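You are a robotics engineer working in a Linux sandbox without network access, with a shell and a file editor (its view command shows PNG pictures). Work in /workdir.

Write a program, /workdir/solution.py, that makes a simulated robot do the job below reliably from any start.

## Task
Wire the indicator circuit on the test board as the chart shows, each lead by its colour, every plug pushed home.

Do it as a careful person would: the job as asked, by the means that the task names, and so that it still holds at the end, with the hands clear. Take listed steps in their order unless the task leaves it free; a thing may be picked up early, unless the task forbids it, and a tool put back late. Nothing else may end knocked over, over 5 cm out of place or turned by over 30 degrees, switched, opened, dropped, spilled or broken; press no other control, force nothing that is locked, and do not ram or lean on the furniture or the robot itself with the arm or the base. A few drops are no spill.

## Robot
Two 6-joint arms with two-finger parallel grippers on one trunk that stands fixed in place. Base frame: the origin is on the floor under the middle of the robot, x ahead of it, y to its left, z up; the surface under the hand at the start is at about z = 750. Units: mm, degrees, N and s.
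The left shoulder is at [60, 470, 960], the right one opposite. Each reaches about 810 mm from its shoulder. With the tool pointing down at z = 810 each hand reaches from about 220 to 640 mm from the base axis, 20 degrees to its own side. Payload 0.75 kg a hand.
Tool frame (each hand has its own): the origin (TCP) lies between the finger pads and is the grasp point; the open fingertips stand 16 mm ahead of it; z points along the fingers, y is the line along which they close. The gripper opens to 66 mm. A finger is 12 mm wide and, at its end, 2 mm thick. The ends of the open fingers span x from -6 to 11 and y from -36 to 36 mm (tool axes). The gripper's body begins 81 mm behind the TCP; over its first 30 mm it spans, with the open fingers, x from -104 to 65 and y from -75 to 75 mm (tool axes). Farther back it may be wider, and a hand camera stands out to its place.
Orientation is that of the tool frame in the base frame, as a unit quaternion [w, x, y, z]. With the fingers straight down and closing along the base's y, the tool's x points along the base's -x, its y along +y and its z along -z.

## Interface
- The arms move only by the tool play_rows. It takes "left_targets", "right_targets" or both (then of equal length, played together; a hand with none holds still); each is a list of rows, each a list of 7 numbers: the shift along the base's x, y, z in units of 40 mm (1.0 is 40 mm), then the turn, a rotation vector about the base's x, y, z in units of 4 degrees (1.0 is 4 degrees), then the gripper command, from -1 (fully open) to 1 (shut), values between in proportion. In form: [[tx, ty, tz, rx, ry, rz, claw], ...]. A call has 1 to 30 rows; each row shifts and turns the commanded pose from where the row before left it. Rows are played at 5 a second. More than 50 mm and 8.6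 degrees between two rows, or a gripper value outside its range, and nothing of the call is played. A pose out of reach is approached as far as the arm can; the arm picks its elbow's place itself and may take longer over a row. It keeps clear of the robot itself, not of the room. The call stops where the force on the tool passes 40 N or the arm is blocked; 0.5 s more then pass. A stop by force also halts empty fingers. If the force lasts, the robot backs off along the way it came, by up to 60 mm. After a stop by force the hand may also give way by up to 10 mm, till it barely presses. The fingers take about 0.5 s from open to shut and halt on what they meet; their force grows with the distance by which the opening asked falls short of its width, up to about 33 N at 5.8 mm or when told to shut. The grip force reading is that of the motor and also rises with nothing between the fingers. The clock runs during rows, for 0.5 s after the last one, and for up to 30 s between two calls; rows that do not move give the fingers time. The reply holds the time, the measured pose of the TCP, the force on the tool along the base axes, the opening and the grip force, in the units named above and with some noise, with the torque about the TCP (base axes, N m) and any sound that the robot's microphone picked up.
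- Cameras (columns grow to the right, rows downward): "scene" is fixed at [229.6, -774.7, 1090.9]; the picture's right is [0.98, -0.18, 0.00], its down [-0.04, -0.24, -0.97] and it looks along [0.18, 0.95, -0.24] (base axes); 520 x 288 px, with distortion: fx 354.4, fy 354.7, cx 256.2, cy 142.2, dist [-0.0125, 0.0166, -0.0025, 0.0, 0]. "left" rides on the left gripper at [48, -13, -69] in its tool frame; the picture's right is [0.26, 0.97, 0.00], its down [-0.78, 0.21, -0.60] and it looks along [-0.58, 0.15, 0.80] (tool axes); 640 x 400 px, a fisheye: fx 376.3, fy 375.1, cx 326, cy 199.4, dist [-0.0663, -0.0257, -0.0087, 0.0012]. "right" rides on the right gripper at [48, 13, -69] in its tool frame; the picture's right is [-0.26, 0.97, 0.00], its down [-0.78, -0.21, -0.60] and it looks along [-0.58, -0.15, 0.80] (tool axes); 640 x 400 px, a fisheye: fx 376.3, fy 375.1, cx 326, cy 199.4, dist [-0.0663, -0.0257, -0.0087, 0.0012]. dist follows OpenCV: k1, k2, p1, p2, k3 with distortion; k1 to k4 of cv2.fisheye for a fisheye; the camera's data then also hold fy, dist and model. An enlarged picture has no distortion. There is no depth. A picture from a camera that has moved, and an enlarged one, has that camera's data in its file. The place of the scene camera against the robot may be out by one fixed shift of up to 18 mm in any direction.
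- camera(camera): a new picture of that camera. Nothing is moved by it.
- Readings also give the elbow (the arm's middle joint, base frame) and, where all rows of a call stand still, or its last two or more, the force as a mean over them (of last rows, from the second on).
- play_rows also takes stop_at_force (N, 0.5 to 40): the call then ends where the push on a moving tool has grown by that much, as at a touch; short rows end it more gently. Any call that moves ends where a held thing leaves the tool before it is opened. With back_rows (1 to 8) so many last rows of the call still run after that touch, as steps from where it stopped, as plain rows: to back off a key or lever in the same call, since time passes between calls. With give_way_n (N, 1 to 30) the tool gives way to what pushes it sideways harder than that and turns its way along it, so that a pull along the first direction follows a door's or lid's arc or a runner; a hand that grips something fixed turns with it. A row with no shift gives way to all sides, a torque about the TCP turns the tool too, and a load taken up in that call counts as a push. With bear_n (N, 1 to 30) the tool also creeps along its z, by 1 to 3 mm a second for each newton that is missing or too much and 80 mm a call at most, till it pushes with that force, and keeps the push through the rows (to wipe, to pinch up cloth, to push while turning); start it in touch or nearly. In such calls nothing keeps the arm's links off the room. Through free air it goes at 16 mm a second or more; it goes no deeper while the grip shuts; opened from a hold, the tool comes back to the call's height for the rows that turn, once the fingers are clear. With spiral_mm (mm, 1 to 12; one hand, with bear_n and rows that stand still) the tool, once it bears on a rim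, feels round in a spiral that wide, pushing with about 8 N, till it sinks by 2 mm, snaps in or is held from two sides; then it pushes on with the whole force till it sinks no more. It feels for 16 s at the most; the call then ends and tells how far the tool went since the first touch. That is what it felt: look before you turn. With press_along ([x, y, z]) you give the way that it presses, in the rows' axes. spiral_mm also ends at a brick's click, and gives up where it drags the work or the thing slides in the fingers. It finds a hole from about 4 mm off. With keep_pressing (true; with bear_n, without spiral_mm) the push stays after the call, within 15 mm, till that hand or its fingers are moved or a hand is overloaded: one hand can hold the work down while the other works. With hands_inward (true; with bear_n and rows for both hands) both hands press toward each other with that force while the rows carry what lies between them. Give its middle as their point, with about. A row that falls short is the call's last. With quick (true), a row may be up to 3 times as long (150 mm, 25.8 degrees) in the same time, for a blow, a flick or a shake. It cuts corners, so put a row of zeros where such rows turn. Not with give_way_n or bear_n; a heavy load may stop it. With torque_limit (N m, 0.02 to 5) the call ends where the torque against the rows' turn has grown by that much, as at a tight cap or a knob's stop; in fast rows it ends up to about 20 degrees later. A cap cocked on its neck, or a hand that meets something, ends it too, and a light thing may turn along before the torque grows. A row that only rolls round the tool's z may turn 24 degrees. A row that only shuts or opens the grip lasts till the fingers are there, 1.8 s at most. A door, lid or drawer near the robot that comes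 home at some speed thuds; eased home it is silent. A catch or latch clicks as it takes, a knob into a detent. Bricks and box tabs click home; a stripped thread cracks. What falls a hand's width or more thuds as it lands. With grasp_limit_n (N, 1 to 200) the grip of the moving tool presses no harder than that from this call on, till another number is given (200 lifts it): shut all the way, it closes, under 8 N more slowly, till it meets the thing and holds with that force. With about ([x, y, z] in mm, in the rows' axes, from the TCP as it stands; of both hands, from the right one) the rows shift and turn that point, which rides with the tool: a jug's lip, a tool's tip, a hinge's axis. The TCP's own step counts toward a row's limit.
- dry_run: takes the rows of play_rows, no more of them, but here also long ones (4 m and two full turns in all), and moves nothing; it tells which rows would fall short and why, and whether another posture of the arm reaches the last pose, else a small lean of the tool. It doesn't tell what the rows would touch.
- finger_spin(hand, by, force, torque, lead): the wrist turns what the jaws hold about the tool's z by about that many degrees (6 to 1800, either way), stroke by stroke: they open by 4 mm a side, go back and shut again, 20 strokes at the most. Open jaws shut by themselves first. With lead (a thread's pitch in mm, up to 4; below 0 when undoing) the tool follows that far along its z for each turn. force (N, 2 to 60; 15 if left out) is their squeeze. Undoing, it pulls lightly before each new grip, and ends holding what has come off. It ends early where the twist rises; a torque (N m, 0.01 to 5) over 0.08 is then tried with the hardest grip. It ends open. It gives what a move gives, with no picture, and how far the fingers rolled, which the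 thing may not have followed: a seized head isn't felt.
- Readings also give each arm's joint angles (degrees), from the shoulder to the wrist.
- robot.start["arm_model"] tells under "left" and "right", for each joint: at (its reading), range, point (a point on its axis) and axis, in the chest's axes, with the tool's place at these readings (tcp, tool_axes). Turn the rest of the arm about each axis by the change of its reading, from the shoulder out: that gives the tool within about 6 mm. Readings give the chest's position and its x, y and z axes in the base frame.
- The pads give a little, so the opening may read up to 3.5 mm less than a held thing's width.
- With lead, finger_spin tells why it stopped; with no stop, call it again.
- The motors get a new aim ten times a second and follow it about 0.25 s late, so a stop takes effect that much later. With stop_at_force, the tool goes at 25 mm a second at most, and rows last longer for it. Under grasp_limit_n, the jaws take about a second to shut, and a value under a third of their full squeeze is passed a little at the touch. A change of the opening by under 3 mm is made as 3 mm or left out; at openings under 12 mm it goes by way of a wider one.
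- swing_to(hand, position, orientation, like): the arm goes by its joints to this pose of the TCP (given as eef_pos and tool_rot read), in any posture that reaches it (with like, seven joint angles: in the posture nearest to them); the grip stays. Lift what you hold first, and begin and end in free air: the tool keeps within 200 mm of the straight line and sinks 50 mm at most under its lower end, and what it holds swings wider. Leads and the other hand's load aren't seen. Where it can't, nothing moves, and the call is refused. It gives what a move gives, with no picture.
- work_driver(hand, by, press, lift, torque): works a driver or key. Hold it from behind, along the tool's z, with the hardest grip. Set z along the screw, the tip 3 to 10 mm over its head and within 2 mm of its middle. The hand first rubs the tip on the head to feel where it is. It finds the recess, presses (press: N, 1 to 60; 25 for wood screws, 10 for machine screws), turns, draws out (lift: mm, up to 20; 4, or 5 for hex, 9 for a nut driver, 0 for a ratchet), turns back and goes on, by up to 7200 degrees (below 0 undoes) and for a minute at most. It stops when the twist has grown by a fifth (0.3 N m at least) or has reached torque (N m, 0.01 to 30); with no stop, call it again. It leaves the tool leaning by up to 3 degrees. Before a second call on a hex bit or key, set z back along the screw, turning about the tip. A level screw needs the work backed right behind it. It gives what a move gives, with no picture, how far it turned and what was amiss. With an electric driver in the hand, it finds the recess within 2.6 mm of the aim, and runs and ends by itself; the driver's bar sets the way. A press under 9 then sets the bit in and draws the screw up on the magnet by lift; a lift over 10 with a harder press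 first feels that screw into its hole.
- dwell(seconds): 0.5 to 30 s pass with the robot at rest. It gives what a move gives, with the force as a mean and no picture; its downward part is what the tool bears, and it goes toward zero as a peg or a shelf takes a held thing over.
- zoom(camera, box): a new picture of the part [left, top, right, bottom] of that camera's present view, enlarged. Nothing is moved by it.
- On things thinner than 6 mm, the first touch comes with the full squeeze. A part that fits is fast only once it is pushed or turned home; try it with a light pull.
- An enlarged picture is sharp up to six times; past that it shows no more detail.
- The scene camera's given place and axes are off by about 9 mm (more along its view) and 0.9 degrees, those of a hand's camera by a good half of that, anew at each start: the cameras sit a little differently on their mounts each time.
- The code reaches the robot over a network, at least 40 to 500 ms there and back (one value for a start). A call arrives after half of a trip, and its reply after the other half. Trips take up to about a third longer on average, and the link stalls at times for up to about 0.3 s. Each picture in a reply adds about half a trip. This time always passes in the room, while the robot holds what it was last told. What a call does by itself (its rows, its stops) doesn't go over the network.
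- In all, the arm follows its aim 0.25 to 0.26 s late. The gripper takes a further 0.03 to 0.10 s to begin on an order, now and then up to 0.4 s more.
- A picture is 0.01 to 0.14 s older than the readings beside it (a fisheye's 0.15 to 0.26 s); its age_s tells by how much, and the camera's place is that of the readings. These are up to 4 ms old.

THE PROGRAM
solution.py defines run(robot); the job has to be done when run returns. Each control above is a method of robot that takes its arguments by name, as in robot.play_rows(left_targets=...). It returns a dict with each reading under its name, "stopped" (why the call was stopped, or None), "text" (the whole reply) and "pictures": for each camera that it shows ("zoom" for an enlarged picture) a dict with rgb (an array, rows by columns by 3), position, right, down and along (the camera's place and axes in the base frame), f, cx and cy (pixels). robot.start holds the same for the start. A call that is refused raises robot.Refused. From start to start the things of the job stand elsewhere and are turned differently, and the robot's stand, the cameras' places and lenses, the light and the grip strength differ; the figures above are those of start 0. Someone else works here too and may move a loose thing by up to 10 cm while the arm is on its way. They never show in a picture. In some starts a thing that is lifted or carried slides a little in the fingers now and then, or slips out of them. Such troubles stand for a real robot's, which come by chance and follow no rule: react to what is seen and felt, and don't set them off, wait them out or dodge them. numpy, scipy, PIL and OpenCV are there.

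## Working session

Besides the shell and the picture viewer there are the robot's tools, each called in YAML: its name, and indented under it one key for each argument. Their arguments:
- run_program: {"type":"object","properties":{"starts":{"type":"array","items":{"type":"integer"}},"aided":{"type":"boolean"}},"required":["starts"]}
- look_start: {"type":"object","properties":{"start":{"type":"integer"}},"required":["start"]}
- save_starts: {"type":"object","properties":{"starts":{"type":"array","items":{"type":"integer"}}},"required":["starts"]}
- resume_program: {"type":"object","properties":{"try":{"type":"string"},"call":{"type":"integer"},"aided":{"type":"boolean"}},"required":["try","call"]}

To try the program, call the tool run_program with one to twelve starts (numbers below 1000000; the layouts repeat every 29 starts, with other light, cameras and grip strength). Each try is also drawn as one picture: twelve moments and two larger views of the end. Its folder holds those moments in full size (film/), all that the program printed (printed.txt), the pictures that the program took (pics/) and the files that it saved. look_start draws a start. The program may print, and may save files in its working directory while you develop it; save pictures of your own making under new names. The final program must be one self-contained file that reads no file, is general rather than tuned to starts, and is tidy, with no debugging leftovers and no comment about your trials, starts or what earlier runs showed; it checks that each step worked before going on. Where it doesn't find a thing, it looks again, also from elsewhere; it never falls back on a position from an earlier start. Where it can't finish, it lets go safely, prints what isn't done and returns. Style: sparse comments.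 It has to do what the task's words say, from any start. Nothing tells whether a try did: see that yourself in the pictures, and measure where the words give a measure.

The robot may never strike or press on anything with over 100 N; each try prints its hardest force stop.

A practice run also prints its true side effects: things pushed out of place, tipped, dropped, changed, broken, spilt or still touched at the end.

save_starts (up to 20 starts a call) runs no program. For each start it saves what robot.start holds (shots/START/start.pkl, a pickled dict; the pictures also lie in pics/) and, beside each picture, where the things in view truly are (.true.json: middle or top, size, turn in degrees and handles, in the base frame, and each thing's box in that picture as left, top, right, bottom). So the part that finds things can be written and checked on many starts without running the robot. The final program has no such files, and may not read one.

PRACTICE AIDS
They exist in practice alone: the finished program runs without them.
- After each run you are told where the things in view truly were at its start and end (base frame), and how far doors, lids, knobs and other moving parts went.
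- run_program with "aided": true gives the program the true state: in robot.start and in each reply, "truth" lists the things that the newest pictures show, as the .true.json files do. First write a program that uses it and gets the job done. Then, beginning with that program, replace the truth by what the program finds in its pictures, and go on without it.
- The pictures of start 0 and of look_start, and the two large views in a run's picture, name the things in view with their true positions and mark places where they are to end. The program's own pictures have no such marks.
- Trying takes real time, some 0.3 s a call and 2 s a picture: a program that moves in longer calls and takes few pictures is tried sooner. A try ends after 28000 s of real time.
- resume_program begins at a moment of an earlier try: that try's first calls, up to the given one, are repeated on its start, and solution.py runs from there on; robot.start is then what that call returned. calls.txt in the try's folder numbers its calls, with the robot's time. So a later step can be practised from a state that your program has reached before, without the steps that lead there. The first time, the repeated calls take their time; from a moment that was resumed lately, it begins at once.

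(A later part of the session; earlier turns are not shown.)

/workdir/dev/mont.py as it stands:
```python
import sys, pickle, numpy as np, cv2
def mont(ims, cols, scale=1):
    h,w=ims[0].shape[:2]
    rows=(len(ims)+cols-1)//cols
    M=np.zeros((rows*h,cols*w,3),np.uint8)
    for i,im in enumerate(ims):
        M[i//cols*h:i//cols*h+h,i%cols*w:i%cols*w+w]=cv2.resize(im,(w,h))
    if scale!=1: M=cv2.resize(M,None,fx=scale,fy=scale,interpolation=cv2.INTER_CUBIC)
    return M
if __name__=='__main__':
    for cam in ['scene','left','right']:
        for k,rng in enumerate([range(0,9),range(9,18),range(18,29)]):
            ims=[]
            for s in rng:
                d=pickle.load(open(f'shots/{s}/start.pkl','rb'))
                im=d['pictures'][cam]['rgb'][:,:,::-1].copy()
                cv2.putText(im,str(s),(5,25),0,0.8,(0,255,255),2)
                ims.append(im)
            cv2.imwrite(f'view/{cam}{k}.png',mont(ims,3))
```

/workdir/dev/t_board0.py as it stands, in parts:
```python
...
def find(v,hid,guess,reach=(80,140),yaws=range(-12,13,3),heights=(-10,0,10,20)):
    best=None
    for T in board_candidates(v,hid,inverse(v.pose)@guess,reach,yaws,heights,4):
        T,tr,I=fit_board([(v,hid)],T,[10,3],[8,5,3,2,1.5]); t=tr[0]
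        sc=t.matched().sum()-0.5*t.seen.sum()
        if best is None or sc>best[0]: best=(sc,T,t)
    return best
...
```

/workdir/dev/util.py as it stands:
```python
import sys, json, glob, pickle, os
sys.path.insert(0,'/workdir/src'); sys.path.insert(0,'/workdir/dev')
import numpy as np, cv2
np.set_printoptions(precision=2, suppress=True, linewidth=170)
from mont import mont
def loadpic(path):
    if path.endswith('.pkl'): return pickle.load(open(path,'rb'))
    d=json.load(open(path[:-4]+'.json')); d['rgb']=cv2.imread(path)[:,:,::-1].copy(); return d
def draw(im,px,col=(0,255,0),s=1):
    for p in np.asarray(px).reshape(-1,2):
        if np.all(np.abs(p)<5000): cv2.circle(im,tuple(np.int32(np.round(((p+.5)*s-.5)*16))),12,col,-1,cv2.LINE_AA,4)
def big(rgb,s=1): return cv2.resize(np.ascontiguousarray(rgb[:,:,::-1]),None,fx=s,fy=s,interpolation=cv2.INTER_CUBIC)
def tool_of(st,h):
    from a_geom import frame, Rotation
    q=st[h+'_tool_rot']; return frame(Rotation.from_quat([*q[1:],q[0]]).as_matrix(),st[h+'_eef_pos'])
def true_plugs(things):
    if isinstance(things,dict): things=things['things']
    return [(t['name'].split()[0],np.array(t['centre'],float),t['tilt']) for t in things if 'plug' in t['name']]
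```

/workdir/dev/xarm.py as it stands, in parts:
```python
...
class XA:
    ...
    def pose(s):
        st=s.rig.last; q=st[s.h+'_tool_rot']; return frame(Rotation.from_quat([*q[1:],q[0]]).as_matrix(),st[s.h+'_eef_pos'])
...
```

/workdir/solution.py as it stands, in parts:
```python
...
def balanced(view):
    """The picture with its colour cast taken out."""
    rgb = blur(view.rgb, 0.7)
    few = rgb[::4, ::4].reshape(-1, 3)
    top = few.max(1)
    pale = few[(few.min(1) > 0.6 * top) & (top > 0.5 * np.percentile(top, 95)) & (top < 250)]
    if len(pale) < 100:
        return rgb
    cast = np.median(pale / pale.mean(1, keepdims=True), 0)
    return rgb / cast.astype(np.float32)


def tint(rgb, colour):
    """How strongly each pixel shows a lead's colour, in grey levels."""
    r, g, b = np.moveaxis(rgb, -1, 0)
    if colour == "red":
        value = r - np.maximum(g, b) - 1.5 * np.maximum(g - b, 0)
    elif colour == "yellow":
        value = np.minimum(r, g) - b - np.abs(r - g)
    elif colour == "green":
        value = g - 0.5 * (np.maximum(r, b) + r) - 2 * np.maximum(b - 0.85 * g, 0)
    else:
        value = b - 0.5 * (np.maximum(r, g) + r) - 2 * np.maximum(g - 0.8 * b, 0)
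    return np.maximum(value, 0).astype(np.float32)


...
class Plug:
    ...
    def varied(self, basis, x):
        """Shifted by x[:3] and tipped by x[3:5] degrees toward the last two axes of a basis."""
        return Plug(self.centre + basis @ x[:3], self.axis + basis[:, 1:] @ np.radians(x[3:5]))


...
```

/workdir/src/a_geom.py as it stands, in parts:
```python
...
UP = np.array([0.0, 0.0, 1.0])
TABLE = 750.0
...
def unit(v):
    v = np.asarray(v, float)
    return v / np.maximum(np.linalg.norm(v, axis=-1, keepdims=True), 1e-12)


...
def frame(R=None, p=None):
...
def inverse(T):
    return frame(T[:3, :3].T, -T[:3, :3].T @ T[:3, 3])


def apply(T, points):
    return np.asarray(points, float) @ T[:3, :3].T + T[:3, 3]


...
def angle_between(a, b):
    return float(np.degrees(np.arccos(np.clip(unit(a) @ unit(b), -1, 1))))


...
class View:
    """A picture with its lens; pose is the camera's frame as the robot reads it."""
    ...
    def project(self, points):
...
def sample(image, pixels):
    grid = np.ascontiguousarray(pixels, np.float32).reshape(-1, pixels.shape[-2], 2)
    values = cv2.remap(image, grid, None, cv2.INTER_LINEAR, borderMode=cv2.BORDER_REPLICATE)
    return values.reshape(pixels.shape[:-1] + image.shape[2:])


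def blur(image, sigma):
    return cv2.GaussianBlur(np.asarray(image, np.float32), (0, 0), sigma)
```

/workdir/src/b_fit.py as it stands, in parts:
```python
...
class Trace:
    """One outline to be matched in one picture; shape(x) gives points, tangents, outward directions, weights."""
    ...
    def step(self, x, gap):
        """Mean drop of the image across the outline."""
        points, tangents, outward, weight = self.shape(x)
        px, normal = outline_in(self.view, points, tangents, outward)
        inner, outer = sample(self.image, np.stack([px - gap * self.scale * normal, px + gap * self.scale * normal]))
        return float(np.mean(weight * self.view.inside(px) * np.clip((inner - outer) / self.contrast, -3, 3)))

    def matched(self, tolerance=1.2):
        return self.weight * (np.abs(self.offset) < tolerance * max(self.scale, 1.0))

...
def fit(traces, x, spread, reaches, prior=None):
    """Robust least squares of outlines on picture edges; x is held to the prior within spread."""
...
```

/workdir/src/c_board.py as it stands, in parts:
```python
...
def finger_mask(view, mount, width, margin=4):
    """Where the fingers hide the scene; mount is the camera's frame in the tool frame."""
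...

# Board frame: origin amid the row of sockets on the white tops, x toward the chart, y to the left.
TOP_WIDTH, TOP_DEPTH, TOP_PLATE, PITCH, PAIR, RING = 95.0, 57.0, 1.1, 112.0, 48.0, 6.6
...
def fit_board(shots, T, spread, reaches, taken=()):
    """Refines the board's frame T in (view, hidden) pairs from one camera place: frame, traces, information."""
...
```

View /workdir/view/a.png

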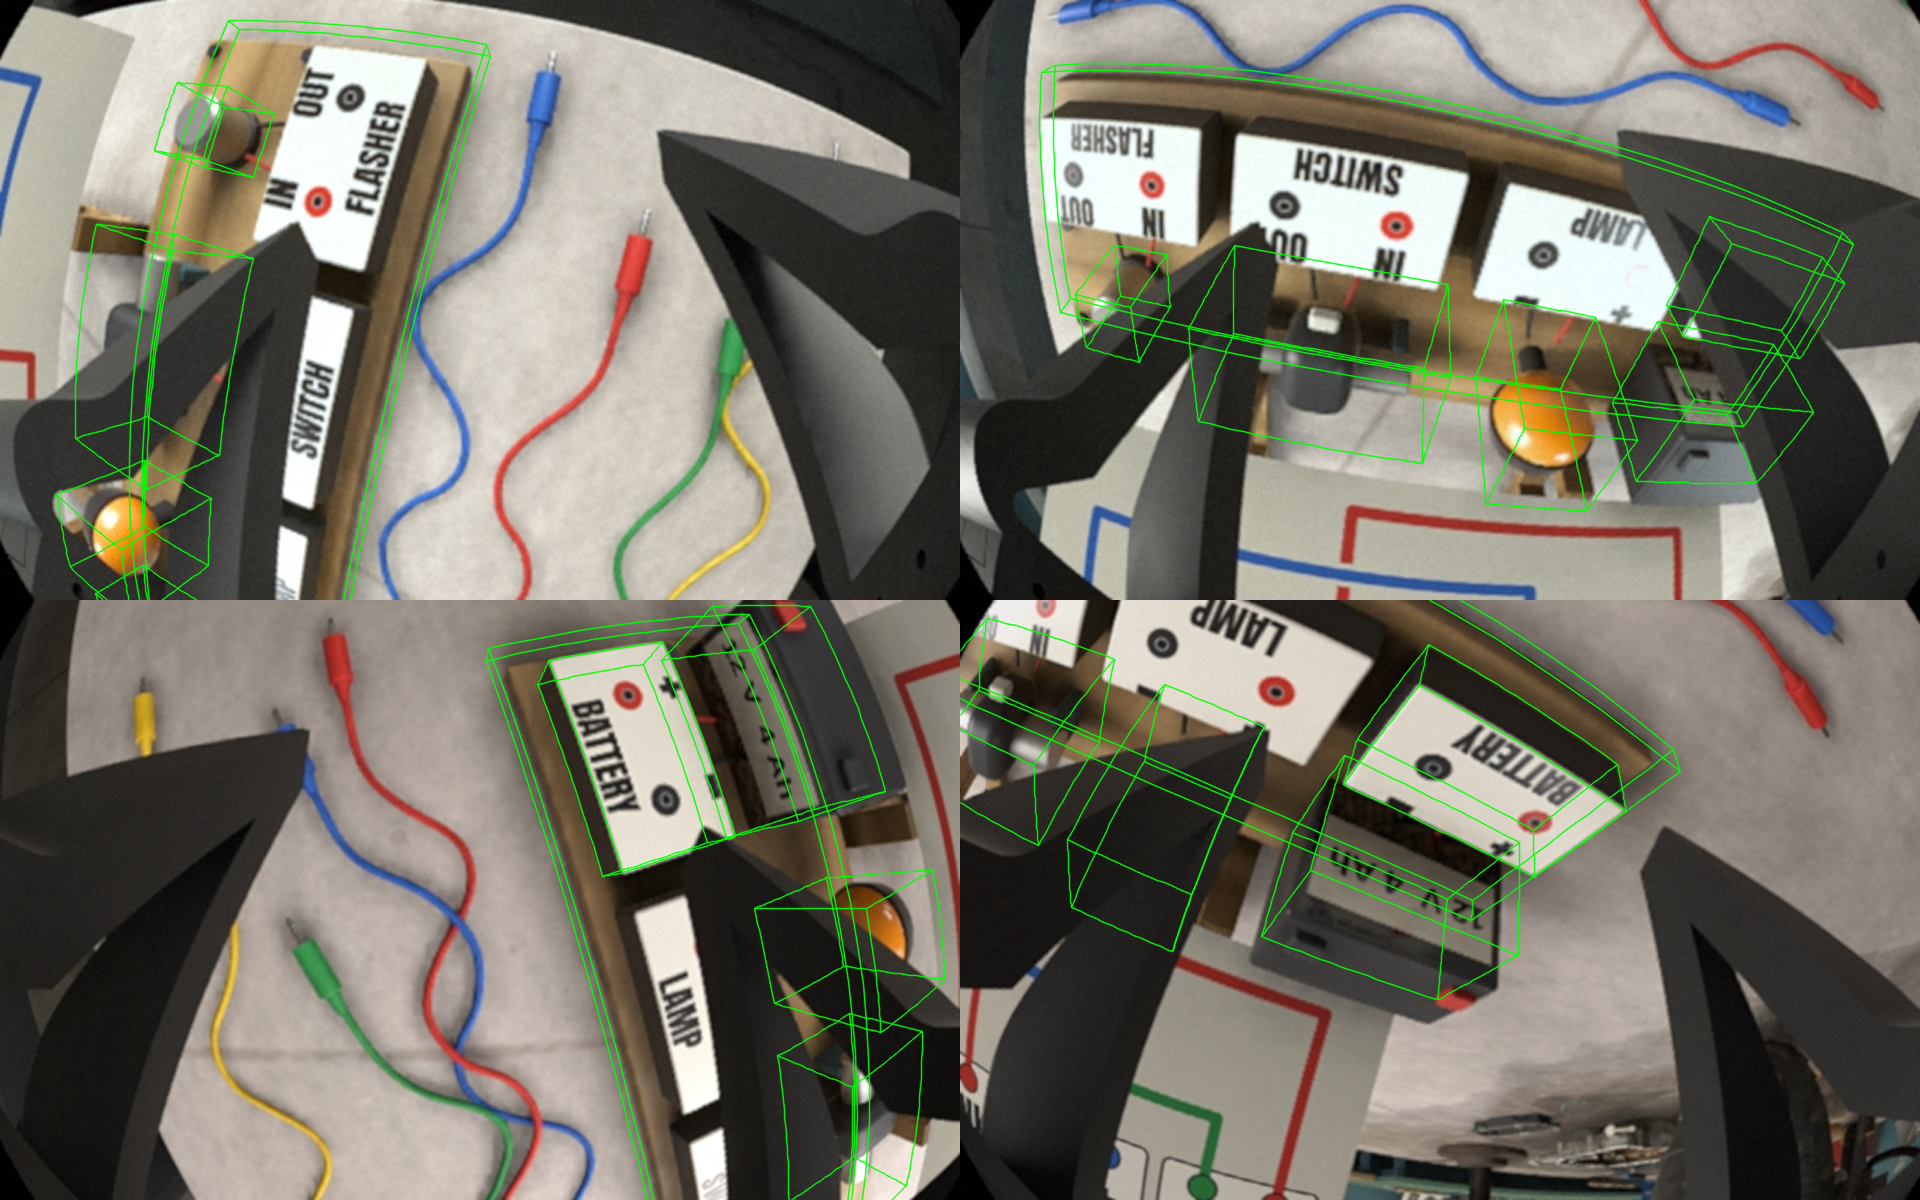

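```bash
cd /workdir
cat > src/d_plug.py <<'E'
from c_board import *

# ---------------------------------------------------------------- the plugs

COLOURS = ("red", "yellow", "green", "blue")
RADIUS, PIN_RADIUS = 6.0, 1.68
# Along the plug's axis from the middle of its barrel, the pin ahead.
TAIL, BACK, FACE, TIP = -22.7, -12.6, 13.0, 27.2


def balanced(view):
    """The picture with its colour cast taken out."""
    rgb = blur(view.rgb, 0.7)
    few = rgb[::4, ::4].reshape(-1, 3)
    top = few.max(1)
    pale = few[(few.min(1) > 0.6 * top) & (top > 0.5 * np.percentile(top, 95)) & (top < 250)]
    if len(pale) < 100:
        return rgb
    cast = np.median(pale / pale.mean(1, keepdims=True), 0)
    return rgb / cast.astype(np.float32)


def tint(rgb, colour):
    """How strongly each pixel shows a lead's colour, in grey levels."""
    r, g, b = np.moveaxis(rgb, -1, 0)
    if colour == "red":
        value = r - np.maximum(g, b) - 1.5 * np.maximum(g - b, 0)
    elif colour == "yellow":
        value = np.minimum(r, g) - b - np.abs(r - g)
    elif colour == "green":
        value = g - 0.5 * (np.maximum(r, b) + r) - 2 * np.maximum(b - 0.85 * g, 0)
    else:
        value = b - 0.5 * (np.maximum(r, g) + r) - 2 * np.maximum(g - 0.8 * b, 0)
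    return np.maximum(value, 0).astype(np.float32)


def colour_mask(rgb, colour):
    value = tint(rgb, colour)
    return ((value > 0.2 * rgb.max(-1)) & (value > 12)).astype(np.uint8)


class Plug:
    def __init__(self, centre, axis, quality=0.0):
        self.centre, self.axis, self.quality = np.asarray(centre, float), unit(axis), quality

    def at(self, along):
        return self.centre + np.multiply.outer(along, self.axis)

    def moved(self, T):
        return Plug(apply(T, self.centre), T[:3, :3] @ self.axis, self.quality)

    def varied(self, basis, x):
        """Shifted by x[:3] and tipped by x[3:5] degrees toward the last two axes of a basis."""
        return Plug(self.centre + basis @ x[:3], self.axis + basis[:, 1:] @ np.radians(x[3:5]))

    def basis(self, up):
        aside = unit(np.cross(up, self.axis))
        return np.stack([self.axis, aside, np.cross(self.axis, aside)], 1)


class Silhouette:
    """Pieces of the outline of a plug that is given in the camera's frame."""

    def __init__(self, plug):
        self.plug = plug
        across = (plug.centre @ plug.axis) * plug.axis - plug.centre
        self.distance = np.linalg.norm(across)
        self.toward = across / self.distance
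        self.aside = np.cross(plug.axis, self.toward)

    def flanks(self, along, radius, weight=1.0):
        along, radius, weight = (np.tile(v, 2) for v in np.broadcast_arrays(along, radius, weight))
        side = np.repeat([1.0, -1.0], len(along) // 2)[:, None]
        cos = np.minimum(radius[:, None] / self.distance, 0.99)
        normal = cos * self.toward + side * np.sqrt(1 - cos ** 2) * self.aside
        return self.plug.at(along) + radius[:, None] * normal, np.tile(self.plug.axis, (len(side), 1)), normal, weight

    def rim(self, along, radius, across, weight=1.0):
        ahead = np.sign(along) * self.plug.axis
        u = np.concatenate([across, np.negative(across)])[:, None]
        depth = np.sqrt(1 - u ** 2) * np.sign(self.plug.at(along) @ ahead)
        points = self.plug.at(along) + radius * (u * self.aside + depth * self.toward)
        return points, np.tile(self.aside, (len(u), 1)), np.tile(ahead, (len(u), 1)), np.full(len(u), weight)

    def body(self, gripped=1.0, front=1.0):
        along = np.linspace(-11, 12, 12)
        return joined(self.flanks(along, RADIUS, np.where(along < 7, gripped, 1.0)),
                      self.rim(FACE, RADIUS, np.linspace(0.4, 0.8, 5), front),
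                      self.rim(BACK, RADIUS, np.linspace(0.72, 0.84, 3)),
                      self.flanks(np.linspace(-16, -21.5, 5), np.linspace(3.45, 2.85, 5)))

    def pin(self):
        return joined(self.flanks(np.linspace(16.5, 24.5, 8), PIN_RADIUS), self.rim(TIP - 0.2, 0.8, [0.15, 0.45]))


def joined(*parts):
    return [np.concatenate(part) for part in zip(*parts)]


def fineness(view, plug):
    return float(np.clip(view.focal[0] / np.linalg.norm(plug.centre) / 3.0, 1.0, 4.0))


def fit_lying(view, value, hidden, guess, up):
    """Refines a loose plug, given in the camera's frame, on the tint of its colour."""
    basis = guess.basis(up)
    level = max(np.percentile(sample(value, view.project(guess.at(np.linspace(-12, 12, 25)))[None]), 70), 12.0)
    body = Trace(view, value, lambda x: Silhouette(guess.varied(basis, x)).body(), 0.2 * level,
                 scale=fineness(view, guess), hidden=hidden)
    reaches = np.array([6, 4, 2.5, 2]) * np.clip(view.focal[0] / np.linalg.norm(guess.centre) / 2, 1, [1.8, 1.5, 1, 1])
    plug = guess.varied(basis, fit([body], np.zeros(5), [8, 8, 8, 25, 10], reaches)[0])
    ends = sample(value, view.project(plug.at(np.array([[-16.0, -19, -22], [19, 22, 25]])))) > 0.4 * level
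    plug.quality = body.matched(1.0).sum() / max(body.seen.sum(), 0.7 * len(body.seen))
    plug.quality *= 0.7 + 0.3 * (ends[0].mean() - ends[1].mean())
    return plug


def find_plugs(view, pose, rgb, hidden, colour, likely):
    """The loose plugs of one colour in a picture taken from pose, in the base frame, surest first."""
    value = tint(rgb, colour)
    mask = cv2.morphologyEx(colour_mask(rgb, colour) * (hidden < 0.5), cv2.MORPH_CLOSE, np.ones((3, 3), np.uint8))
    depth = cv2.distanceTransform(mask, cv2.DIST_L2, 5)
    up = pose[2, :3]

    def on_table(px):
        rays = view.rays(px)
        return rays * np.clip((TABLE + RADIUS - pose[2, 3]) / np.minimum(rays @ up, -0.05), 60, 900)[..., None]

    found, done = [], np.zeros(mask.shape, bool)
    peaks = np.argwhere((depth >= cv2.dilate(depth, np.ones((7, 7)))) & (depth > 2.5))[:, ::-1]
    for u, v in sorted(peaks.tolist(), key=lambda p: -depth[p[1], p[0]]):
        if done[v, u]:
            continue
        point = on_table(np.array([u, v], float))
        nearer = RADIUS * view.focal[0] / np.linalg.norm(point) / depth[v, u]
        if not 0.45 < nearer < 1.8 or not likely(apply(pose, point * min(1.0, 1.1 * nearer))):
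            continue
        labels = cv2.connectedComponents((depth > 0.72 * depth[v, u]).astype(np.uint8))[1]
        blob = labels == labels[v, u]
        done |= blob
        spots = on_table(np.argwhere(blob)[:, ::-1].astype(float))
        if len(spots) < 5:
            continue
        middle = spots.mean(0)
        axis = np.linalg.svd(spots - middle, full_matrices=False)[2][0]
        best = max((fit_lying(view, value, hidden, Plug(middle * share + way * axis, way * axis), up)
                    for share in {1.0, min(1.0, round(1.1 * nearer, 1))} for way in (1, -1)),
                   key=lambda plug: plug.quality).moved(pose)
        if best.quality > 0.55 and all(np.linalg.norm(best.centre - other.centre) > 10 for other in found):
            found.append(best)
    return sorted(found, key=lambda plug: -plug.quality)


def fit_near(view, to_camera, colour, guess, basis, spread, tries, gripped=1.0, bare=True):
    """Refines a plug whose place is roughly known; bare tells whether its pin shows."""
    def outline(x):
        return Silhouette(guess.varied(basis, x).moved(to_camera))

    rgb = balanced(view)
    scale = fineness(view, guess.moved(to_camera))
    purity = blur(tint(rgb, colour) / (rgb.max(2) + 15), 0.5 * scale)
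    body = Trace(view, purity, lambda x: outline(x).body(gripped), 0.08, scale=scale)
    pin = Trace(view, np.log(rgb + 20), lambda x: outline(x).pin(), 0.2, scale=scale)
    x = max(tries, key=lambda x: body.step(x, 2.5) - 0.02 * np.sum(np.square(x / spread)))
    x, _ = fit([body], x, spread, [4, 3, 2], np.zeros(5))
    x, _ = fit([body, pin] if bare else [body], x, spread, [2, 1.5, 1.2], np.zeros(5))
    plug = guess.varied(basis, x)
    plug.quality = body.share(1.0)
    return plug, (body, pin)


def variations(along, aside, tipped):
    return [np.array([a, b, 0, 0, c]) for a in along for b in aside for c in tipped]


def fit_held(view, mount, colour, guess, bare=True):
    """The plug between the fingers, in the tool frame."""
    normal = unit(np.cross([0.0, 1.0, 0.0], guess.axis))
    tries = variations(np.arange(-12, 12.1, 0.75), (-0.7, 0, 0.7), (-24, -12, 0, 12, 24))
    return fit_near(view, inverse(mount), colour, guess, guess.basis(normal), np.array([8, 0.8, 2.5, 2, 12]), tries, 0.3, bare)
E
python3 - <<'E'
t=open('/workdir/src/c_board.py').read()
t=t.replace("# Board frame: origin amid the row of sockets on the white tops, x toward the chart, y to the left.","# Board frame: origin amid the row of sockets on the white tops, x toward the chart, y to the left.")
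open('/workdir/src/c_board.py','w').write(t)
E
cat > dev/t_held1.py <<'E'
from util import *; from e_kin import *; from t_board0 import find
M0=np.array([[-0.2551, -0.7758, -0.5771, 51.9976], [0.9669, -0.2031, -0.1544, 14.9558], [0.0026, -0.5974, 0.802, -78.7223], [0.0, 0.0, 0.0, 1.0]])
ims=[]; E=[]
for f in sorted(glob.glob('runs/014_start0/c??.pkl')):
    d=loadpic(f); v=View(d); z=View(loadpic(f[:-4]+'z.pkl')); shots=[(u,finger_mask(u,M0,11)) for u in (v,z)]
    v.pose=tool_of(d['state'],'right')@M0
    T=find(v,shots[0][1],frame(None,[524,-40,797]),(20,20),(-4,0,4),(-10,0,10))[1]
    T,tr,I=fit_board(shots,T,[5,2],[5,4,3,2,1.5,1.2,1.2])
    held,t2=fit_held(z,M0,'red',Plug([-4.6,0,10],[.77,0,.63])); p=held.moved(inverse(T)@inverse(M0))
    c=[p for p in true_plugs(d['truth']) if p[0]=='red' and p[1][2]>800][0]; e=p.at(2.2)+[523,-30,793]-c[1]; ec=M0[:3,:3]@T[:3,:3]@e
    E.append(np.r_[e,ec]); print(f[-7:-4],[round(t.share(),2) for t in t2],held.centre.round(1),held.axis,e.round(1),round(angle_between(p.axis,-UP)),c[2])
    if int(f[-6:-4])%4==1:
        im=big(np.uint8((z.rgb/255.)**.5*255)); [draw(im,t.px) for t in t2]; ims.append(im[240:,180:440])
print(np.mean(E,0),np.std(E,0)); cv2.imwrite('view/a.png',mont(ims,6))
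E
python3 dev/t_held1.py | sed 's/  */ /g' | awk 'NR%2==1'
```

```text
c00 [0.81, 0.95] [-3.5 0. 10.7] [ 0.75 -0.02 0.66] [-0.7 0.4 0.1] 3 1
c02 [0.73, 0.96] [-3.9 -0. 10.9] [ 0.75 -0.02 0.66] [-0.1 -1.1 0.1] 1 1
c04 [0.82, 0.97] [-4.1 -0. 11.1] [ 0.76 -0.01 0.66] [-0.7 0.1 0.7] 2 1
c06 [0.79, 1.0] [-4.8 -0. 11.5] [ 0.75 -0.01 0.66] [-0.8 1.3 0.1] 3 2
c08 [0.77, 0.74] [-4.9 -0. 10.8] [0.8 0. 0.6] [-1.8 -0.8 0.7] 6 2
c10 [0.86, 0.95] [-5.2 0.1 10.3] [ 0.74 -0.01 0.67] [-2.6 1.1 1.1] 3 1
c12 [0.83, 1.0] [-5.4 0. 10.8] [0.83 0.01 0.55] [-0.2 0.1 0.8] 8 2
c14 [0.81, 0.78] [-5.9 0.1 10.2] [ 0.78 -0. 0.62] [-2.2 1. 0.6] 1 2
c16 [0.79, 0.79] [-7.1 -0. 11.6] [0.79 0.01 0.61] [-0.7 2.7 3.2] 1 3
c18 [0.73, 0.8] [-7. -0. 11.2] [0.77 0. 0.64] [-1.4 -0.8 0.1] 1 1
c20 [0.88, 0.81] [-7. 0. 11.1] [0.8 0.01 0.6 ] [-1.8 -0.4 0.8] 3 2
c22 [0.85, 0.8] [-6.8 0.1 10.9] [0.77 0. 0.64] [-2.1 0.1 0.1] 1 2
[-1.45 0.32 0.6 0.67 0.38 -1.75] [0.76 1.24 0.7 0.68 0.55 0.88]
```

View /workdir/view/a.png

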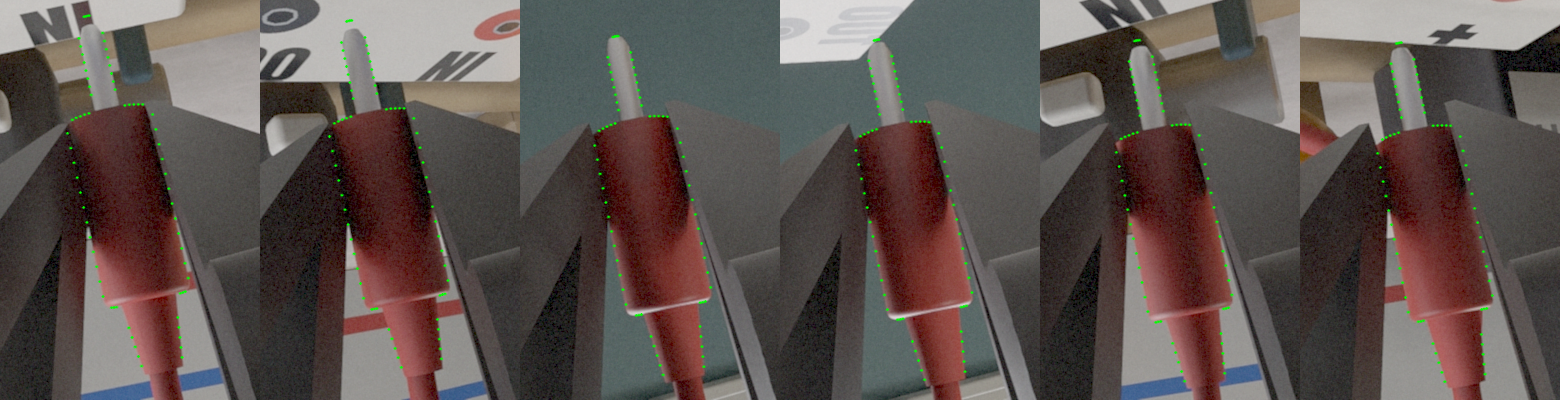

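```bash
cd /workdir && ls -la . src dev && cat src/a_geom.py src/b_fit.py
```

```text
.:
total 72
drwxr-xr-x  9 agent agent  4096 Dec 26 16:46 .
drwxr-xr-x 22 root  root   4096 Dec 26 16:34 ..
drwxr-xr-x  2 agent agent  4096 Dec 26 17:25 dev
drwxr-xr-x  2 agent agent  4096 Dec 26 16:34 pics
drwxr-xr-x 21 agent agent  4096 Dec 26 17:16 runs
drwxr-xr-x 31 agent agent  4096 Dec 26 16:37 shots
-rw-r--r--  1 agent agent 30601 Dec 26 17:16 solution.py
drwxr-xr-x  2 agent agent  4096 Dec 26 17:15 src
drwxr-xr-x  3 agent agent  4096 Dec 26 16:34 start0
drwxr-xr-x  2 agent agent  4096 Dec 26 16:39 view

dev:
total 452
drwxr-xr-x 2 agent agent   4096 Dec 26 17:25 .
drwxr-xr-x 9 agent agent   4096 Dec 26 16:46 ..
-rw-r--r-- 1 agent agent  83457 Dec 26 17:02 D.pkl
-rw-r--r-- 1 agent agent 159440 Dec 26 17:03 D2.pkl
-rw-r--r-- 1 agent agent  28344 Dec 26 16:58 L.pkl
-rw-r--r-- 1 agent agent   5046 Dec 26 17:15 R.pkl
-rw-r--r-- 1 agent agent   2544 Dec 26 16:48 T0.pkl
-rw-r--r-- 1 agent agent    443 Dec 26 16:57 build.py
-rw-r--r-- 1 agent agent   1116 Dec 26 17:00 cal1.py
-rw-r--r-- 1 agent agent   1332 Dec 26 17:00 cal2.py
-rw-r--r-- 1 agent agent    991 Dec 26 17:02 cal3.py
-rw-r--r-- 1 agent agent    805 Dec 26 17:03 cal4.py
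-rw-r--r-- 1 agent agent   2156 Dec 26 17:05 cal5.py
-rw-r--r-- 1 agent agent   1365 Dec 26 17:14 cal6.py
-rw-r--r-- 1 agent agent   1085 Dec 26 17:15 cal7.py
-rw-r--r-- 1 agent agent   1195 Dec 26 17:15 cal8.py
-rw-r--r-- 1 agent agent   2167 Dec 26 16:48 calib_board.py
-rw-r--r-- 1 agent agent   1544 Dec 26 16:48 calib_finger.py
-rw-r--r-- 1 agent agent   2182 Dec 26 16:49 calib_finger2.py
-rw-r--r-- 1 agent agent    959 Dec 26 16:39 e1.py
-rw-r--r-- 1 agent agent    479 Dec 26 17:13 e10.py
-rw-r--r-- 1 agent agent    485 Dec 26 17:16 e11.py
-rw-r--r-- 1 agent agent    618 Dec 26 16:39 e2.py
-rw-r--r-- 1 agent agent   1106 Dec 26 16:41 e3.py
-rw-r--r-- 1 agent agent    772 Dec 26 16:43 e4.py
-rw-r--r-- 1 agent agent    778 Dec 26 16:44 e5.py
-rw-r--r-- 1 agent agent   1113 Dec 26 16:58 e6.py
-rw-r--r-- 1 agent agent   2069 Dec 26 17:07 e7.py
-rw-r--r-- 1 agent agent   1461 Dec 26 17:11 e7lib.py
-rw-r--r-- 1 agent agent    864 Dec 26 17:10 e8.py
-rw-r--r-- 1 agent agent    795 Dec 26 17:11 e9.py
-rw-r--r-- 1 agent agent   1808 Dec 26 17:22 env.py
-rw-r--r-- 1 agent agent    426 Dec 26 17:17 hyst.py
-rw-r--r-- 1 agent agent   1274 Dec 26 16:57 layouts.py
-rw-r--r-- 1 agent agent    587 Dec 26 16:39 m.py
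-rw-r--r-- 1 agent agent    837 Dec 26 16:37 mont.py
-rw-r--r-- 1 agent agent    666 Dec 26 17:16 plot.py
-rw-r--r-- 1 agent agent   2422 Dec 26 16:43 quad.py
-rw-r--r-- 1 agent agent    899 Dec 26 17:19 reach.py
-rw-r--r-- 1 agent agent    804 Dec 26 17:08 stiff.py
-rw-r--r-- 1 agent agent    576 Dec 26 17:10 stiff2.py
-rw-r--r-- 1 agent agent   1221 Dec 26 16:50 t_board0.py
-rw-r--r-- 1 agent agent    705 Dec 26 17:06 t_held0.py
-rw-r--r-- 1 agent agent   1169 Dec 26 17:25 t_held1.py
-rw-r--r-- 1 agent agent   1721 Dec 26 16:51 t_plug0.py
-rw-r--r-- 1 agent agent   1060 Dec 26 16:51 util.py
-rw-r--r-- 1 agent agent   2383 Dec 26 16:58 xarm.py
-rw-r--r-- 1 agent agent   3501 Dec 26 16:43 xlib.py

src:
total 48
drwxr-xr-x 2 agent agent 4096 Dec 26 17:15 .
drwxr-xr-x 9 agent agent 4096 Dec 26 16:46 ..
-rw-r--r-- 1 agent agent 4342 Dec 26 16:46 a_geom.py
-rw-r--r-- 1 agent agent 4868 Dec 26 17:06 b_fit.py
-rw-r--r-- 1 agent agent 7722 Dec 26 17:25 c_board.py
-rw-r--r-- 1 agent agent 8392 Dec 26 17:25 d_plug.py
-rw-r--r-- 1 agent agent 2210 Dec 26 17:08 e_kin.py
import numpy as np
import cv2
from scipy.spatial.transform import Rotation

UP = np.array([0.0, 0.0, 1.0])
TABLE = 750.0


# ---------------------------------------------------------------- geometry

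def unit(v):
    v = np.asarray(v, float)
    return v / np.maximum(np.linalg.norm(v, axis=-1, keepdims=True), 1e-12)


def turn(vector):
    return Rotation.from_rotvec(vector, degrees=True).as_matrix()


def turn_of(R):
    return Rotation.from_matrix(R).as_rotvec(degrees=True)


def rot_z(angle):
    c, s = np.cos(np.radians(angle)), np.sin(np.radians(angle))
    return np.array([[c, -s, 0], [s, c, 0], [0, 0, 1.0]])


def rot_y(angle):
    c, s = np.cos(np.radians(angle)), np.sin(np.radians(angle))
    return np.array([[c, 0, s], [0, 1.0, 0], [-s, 0, c]])


def frame(R=None, p=None):
    T = np.eye(4)
    if R is not None:
        T[:3, :3] = R
    if p is not None:
        T[:3, 3] = p
    return T


def inverse(T):
    return frame(T[:3, :3].T, -T[:3, :3].T @ T[:3, 3])


def apply(T, points):
    return np.asarray(points, float) @ T[:3, :3].T + T[:3, 3]


def shifted(T, by):
    return frame(T[:3, :3], T[:3, 3] + by)


def heading(v):
    return float(np.degrees(np.arctan2(v[1], v[0])))


def angle_between(a, b):
    return float(np.degrees(np.arccos(np.clip(unit(a) @ unit(b), -1, 1))))


def wrap(angle):
    return (angle + 180.0) % 360.0 - 180.0


def aligning(a, b):
    """The least rotation that takes direction a to direction b."""
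    return turn(unit(np.cross(a, b)) * angle_between(a, b))


def attitude(azimuth, lean, roll=0.0):
    """Tool orientation leaning from straight down toward an azimuth; roll 0 has the camera underneath."""
    return rot_z(azimuth) @ rot_y(180.0 - lean) @ rot_z(roll)


# ---------------------------------------------------------------- pictures

class View:
    """A picture with its lens; pose is the camera's frame as the robot reads it."""

    def __init__(self, picture):
        self.rgb = np.asarray(picture["rgb"])
        u, _, vt = np.linalg.svd(np.array([picture["right"], picture["down"], picture["along"]], float).T)
        self.pose = frame(u @ vt, picture["position"])
        self.focal = np.array([picture["f"], picture.get("fy", picture["f"])], float)
        self.centre = np.array([picture["cx"], picture["cy"]], float)
        self.model = picture.get("model")
        self.dist = np.array(picture.get("dist", np.zeros(5)), float)
        self.size = np.array(self.rgb.shape[1::-1])

    def project(self, points):
        x, y, z = np.moveaxis(np.asarray(points, float), -1, 0)
        k = self.dist
        if self.model == "fisheye":
            r = np.maximum(np.hypot(x, y), 1e-9)
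            t = np.arctan2(r, z)
            s = np.minimum(t, 1.15) ** 2
            gain = t * (1 + s * (k[0] + s * (k[1] + s * (k[2] + s * k[3])))) / r
            u, v = x * gain, y * gain
        else:
            u, v = x / np.maximum(z, 1e-3), y / np.maximum(z, 1e-3)
            if self.model is not None:
                s = np.minimum(u * u + v * v, 2.0)
                gain = 1 + s * (k[0] + s * (k[1] + s * k[4]))
                u, v = (u * gain + 2 * k[2] * u * v + k[3] * (s + 2 * u * u),
                        v * gain + k[2] * (s + 2 * v * v) + 2 * k[3] * u * v)
        return np.stack([u, v], -1) * self.focal + self.centre

    def rays(self, pixels):
        d = (np.asarray(pixels, float) - self.centre) / self.focal
        if self.model != "fisheye":
            return unit(np.concatenate([d, np.ones_like(d[..., :1])], -1))
        bent = np.maximum(np.linalg.norm(d, axis=-1, keepdims=True), 1e-9)
        t, k = bent, self.dist
        for _ in range(12):
            s = np.minimum(t, 1.15) ** 2
            t = bent / (1 + s * (k[0] + s * (k[1] + s * (k[2] + s * k[3]))))
        return np.concatenate([d / bent * np.sin(t), np.cos(t)], -1)

    def inside(self, pixels, margin=2.0):
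        return np.all((pixels >= margin) & (pixels <= self.size - 1 - margin), -1)


def sample(image, pixels):
    grid = np.ascontiguousarray(pixels, np.float32).reshape(-1, pixels.shape[-2], 2)
    values = cv2.remap(image, grid, None, cv2.INTER_LINEAR, borderMode=cv2.BORDER_REPLICATE)
    return values.reshape(pixels.shape[:-1] + image.shape[2:])


def blur(image, sigma):
    return cv2.GaussianBlur(np.asarray(image, np.float32), (0, 0), sigma)
from a_geom import *


# ---------------------------------------------------------------- outline fitting

def outline_in(view, points, tangents, outward):
    """Pixels and outward picture normals of an outline given in the camera's frame."""
    px, ahead, out = view.project(np.stack([points, points + 0.05 * tangents, points + 0.05 * outward]))
    normal = unit((ahead - px)[:, ::-1] * [1, -1])
    normal *= np.where(np.sum(normal * (out - px), 1) < 0, -1.0, 1.0)[:, None]
    return px, normal


def find_edges(image, px, normal, reach, signed):
    """Offset along each normal of the likeliest edge (brighter inside where signed), and its strength."""
    step = 0.5 if reach < 10 else 1.0
    span = 2 if reach < 20 else 3
    count = int(np.ceil(reach / step)) + 1
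    s = np.arange(-count - span, count + span + 1) * step
    grid = px[:, None] + s[None, :, None] * normal[:, None]
    side = normal[:, None, ::-1] * [1, -1]
    profile = (sample(image, grid - side) + sample(image, grid) + sample(image, grid + side)) / 3
    drop = profile[:, :-2 * span] - profile[:, 2 * span:]
    if drop.ndim == 3:
        drop = np.linalg.norm(drop, axis=2)
    elif not signed:
        drop = np.abs(drop)
    s = s[span:-span]
    left, mid, right = drop[:, :-2], drop[:, 1:-1], drop[:, 2:]
    merit = np.where((mid >= left) & (mid > right), mid * np.exp(-0.7 * (s[1:-1] / reach) ** 2), 0.0)
    best = merit.argmax(1)
    rows = np.arange(len(px))
    a, b, c = left[rows, best], mid[rows, best], right[rows, best]
    offset = s[1:-1][best] + step * np.clip(0.5 * (a - c) / np.minimum(a - 2 * b + c, -1e-6), -0.5, 0.5)
    return offset, np.where(merit[rows, best] > 0, b, 0.0)


class Trace:
    """One outline to be matched in one picture; shape(x) gives points, tangents, outward directions, weights."""

    def __init__(self, view, image, shape, contrast, signed=True, scale=1.0, hidden=None):
        self.view, self.image, self.shape = view, image, shape
        self.contrast, self.signed, self.scale, self.hidden = contrast, signed, scale, hidden

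    def measure(self, x, reach):
        points, tangents, outward, weight = self.shape(x)
        self.px, self.normal = outline_in(self.view, points, tangents, outward)
        self.seen = weight * (self.view.inside(self.px, 3) & (points[:, 2] > 5))
        if self.hidden is not None:
            self.seen = self.seen * (sample(self.hidden, self.px[None])[0] < 0.5)
        self.offset, strength = find_edges(self.image, self.px, self.normal, max(reach * self.scale, 1.5), self.signed)
        self.weight = self.seen * np.clip(1.5 * strength / self.contrast - 0.5, 0, 1)

    def moved(self, x):
        return np.sum((self.view.project(self.shape(x)[0]) - self.px) * self.normal, 1)

    def step(self, x, gap):
        """Mean drop of the image across the outline."""
        points, tangents, outward, weight = self.shape(x)
        px, normal = outline_in(self.view, points, tangents, outward)
        inner, outer = sample(self.image, np.stack([px - gap * self.scale * normal, px + gap * self.scale * normal]))
        return float(np.mean(weight * self.view.inside(px) * np.clip((inner - outer) / self.contrast, -3, 3)))

    def matched(self, tolerance=1.2):
        return self.weight * (np.abs(self.offset) < tolerance * max(self.scale, 1.0))

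    def share(self, tolerance=1.2):
        return float(self.matched(tolerance).sum() / max(self.seen.sum(), 1e-6))


def fit(traces, x, spread, reaches, prior=None):
    """Robust least squares of outlines on picture edges; x is held to the prior within spread."""
    x = np.array(x, float)
    prior = x.copy() if prior is None else np.asarray(prior, float)
    stiffness = np.diag(1.0 / np.square(spread))
    information = stiffness
    for reach in reaches:
        for trace in traces:
            trace.measure(x, reach)
        J = np.concatenate([np.stack([t.moved(x + 0.02 * e) for e in np.eye(len(x))], 1) / (0.02 * t.scale)
                            for t in traces])
        offset = np.concatenate([t.offset / t.scale for t in traces])
        weight = np.concatenate([t.weight for t in traces])
        change = np.zeros(len(x))
        for tolerance in np.maximum(reach * np.array([0.6, 0.4, 0.25, 0.18, 0.18]), 0.3):
            w = weight / (1 + ((offset - J @ change) / tolerance) ** 2) ** 2 / (1.5 * tolerance) ** 2
            information = J.T @ (J * w[:, None]) + stiffness
            change = np.linalg.solve(information, J.T @ (w * offset) + stiffness @ (prior - x))
        x += change
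    for trace in traces:
        trace.measure(x, 2.0)
    return x, information


def nudged(T, x, about=(0.0, 0.0, 0.0)):
    """Frame T shifted by x[:3] and turned by x[3:6] about one of its own points."""
    pivot = apply(T, about)
    R = turn(x[3:6])
    return frame(R @ T[:3, :3], R @ (T[:3, 3] - pivot) + pivot + x[:3])
```

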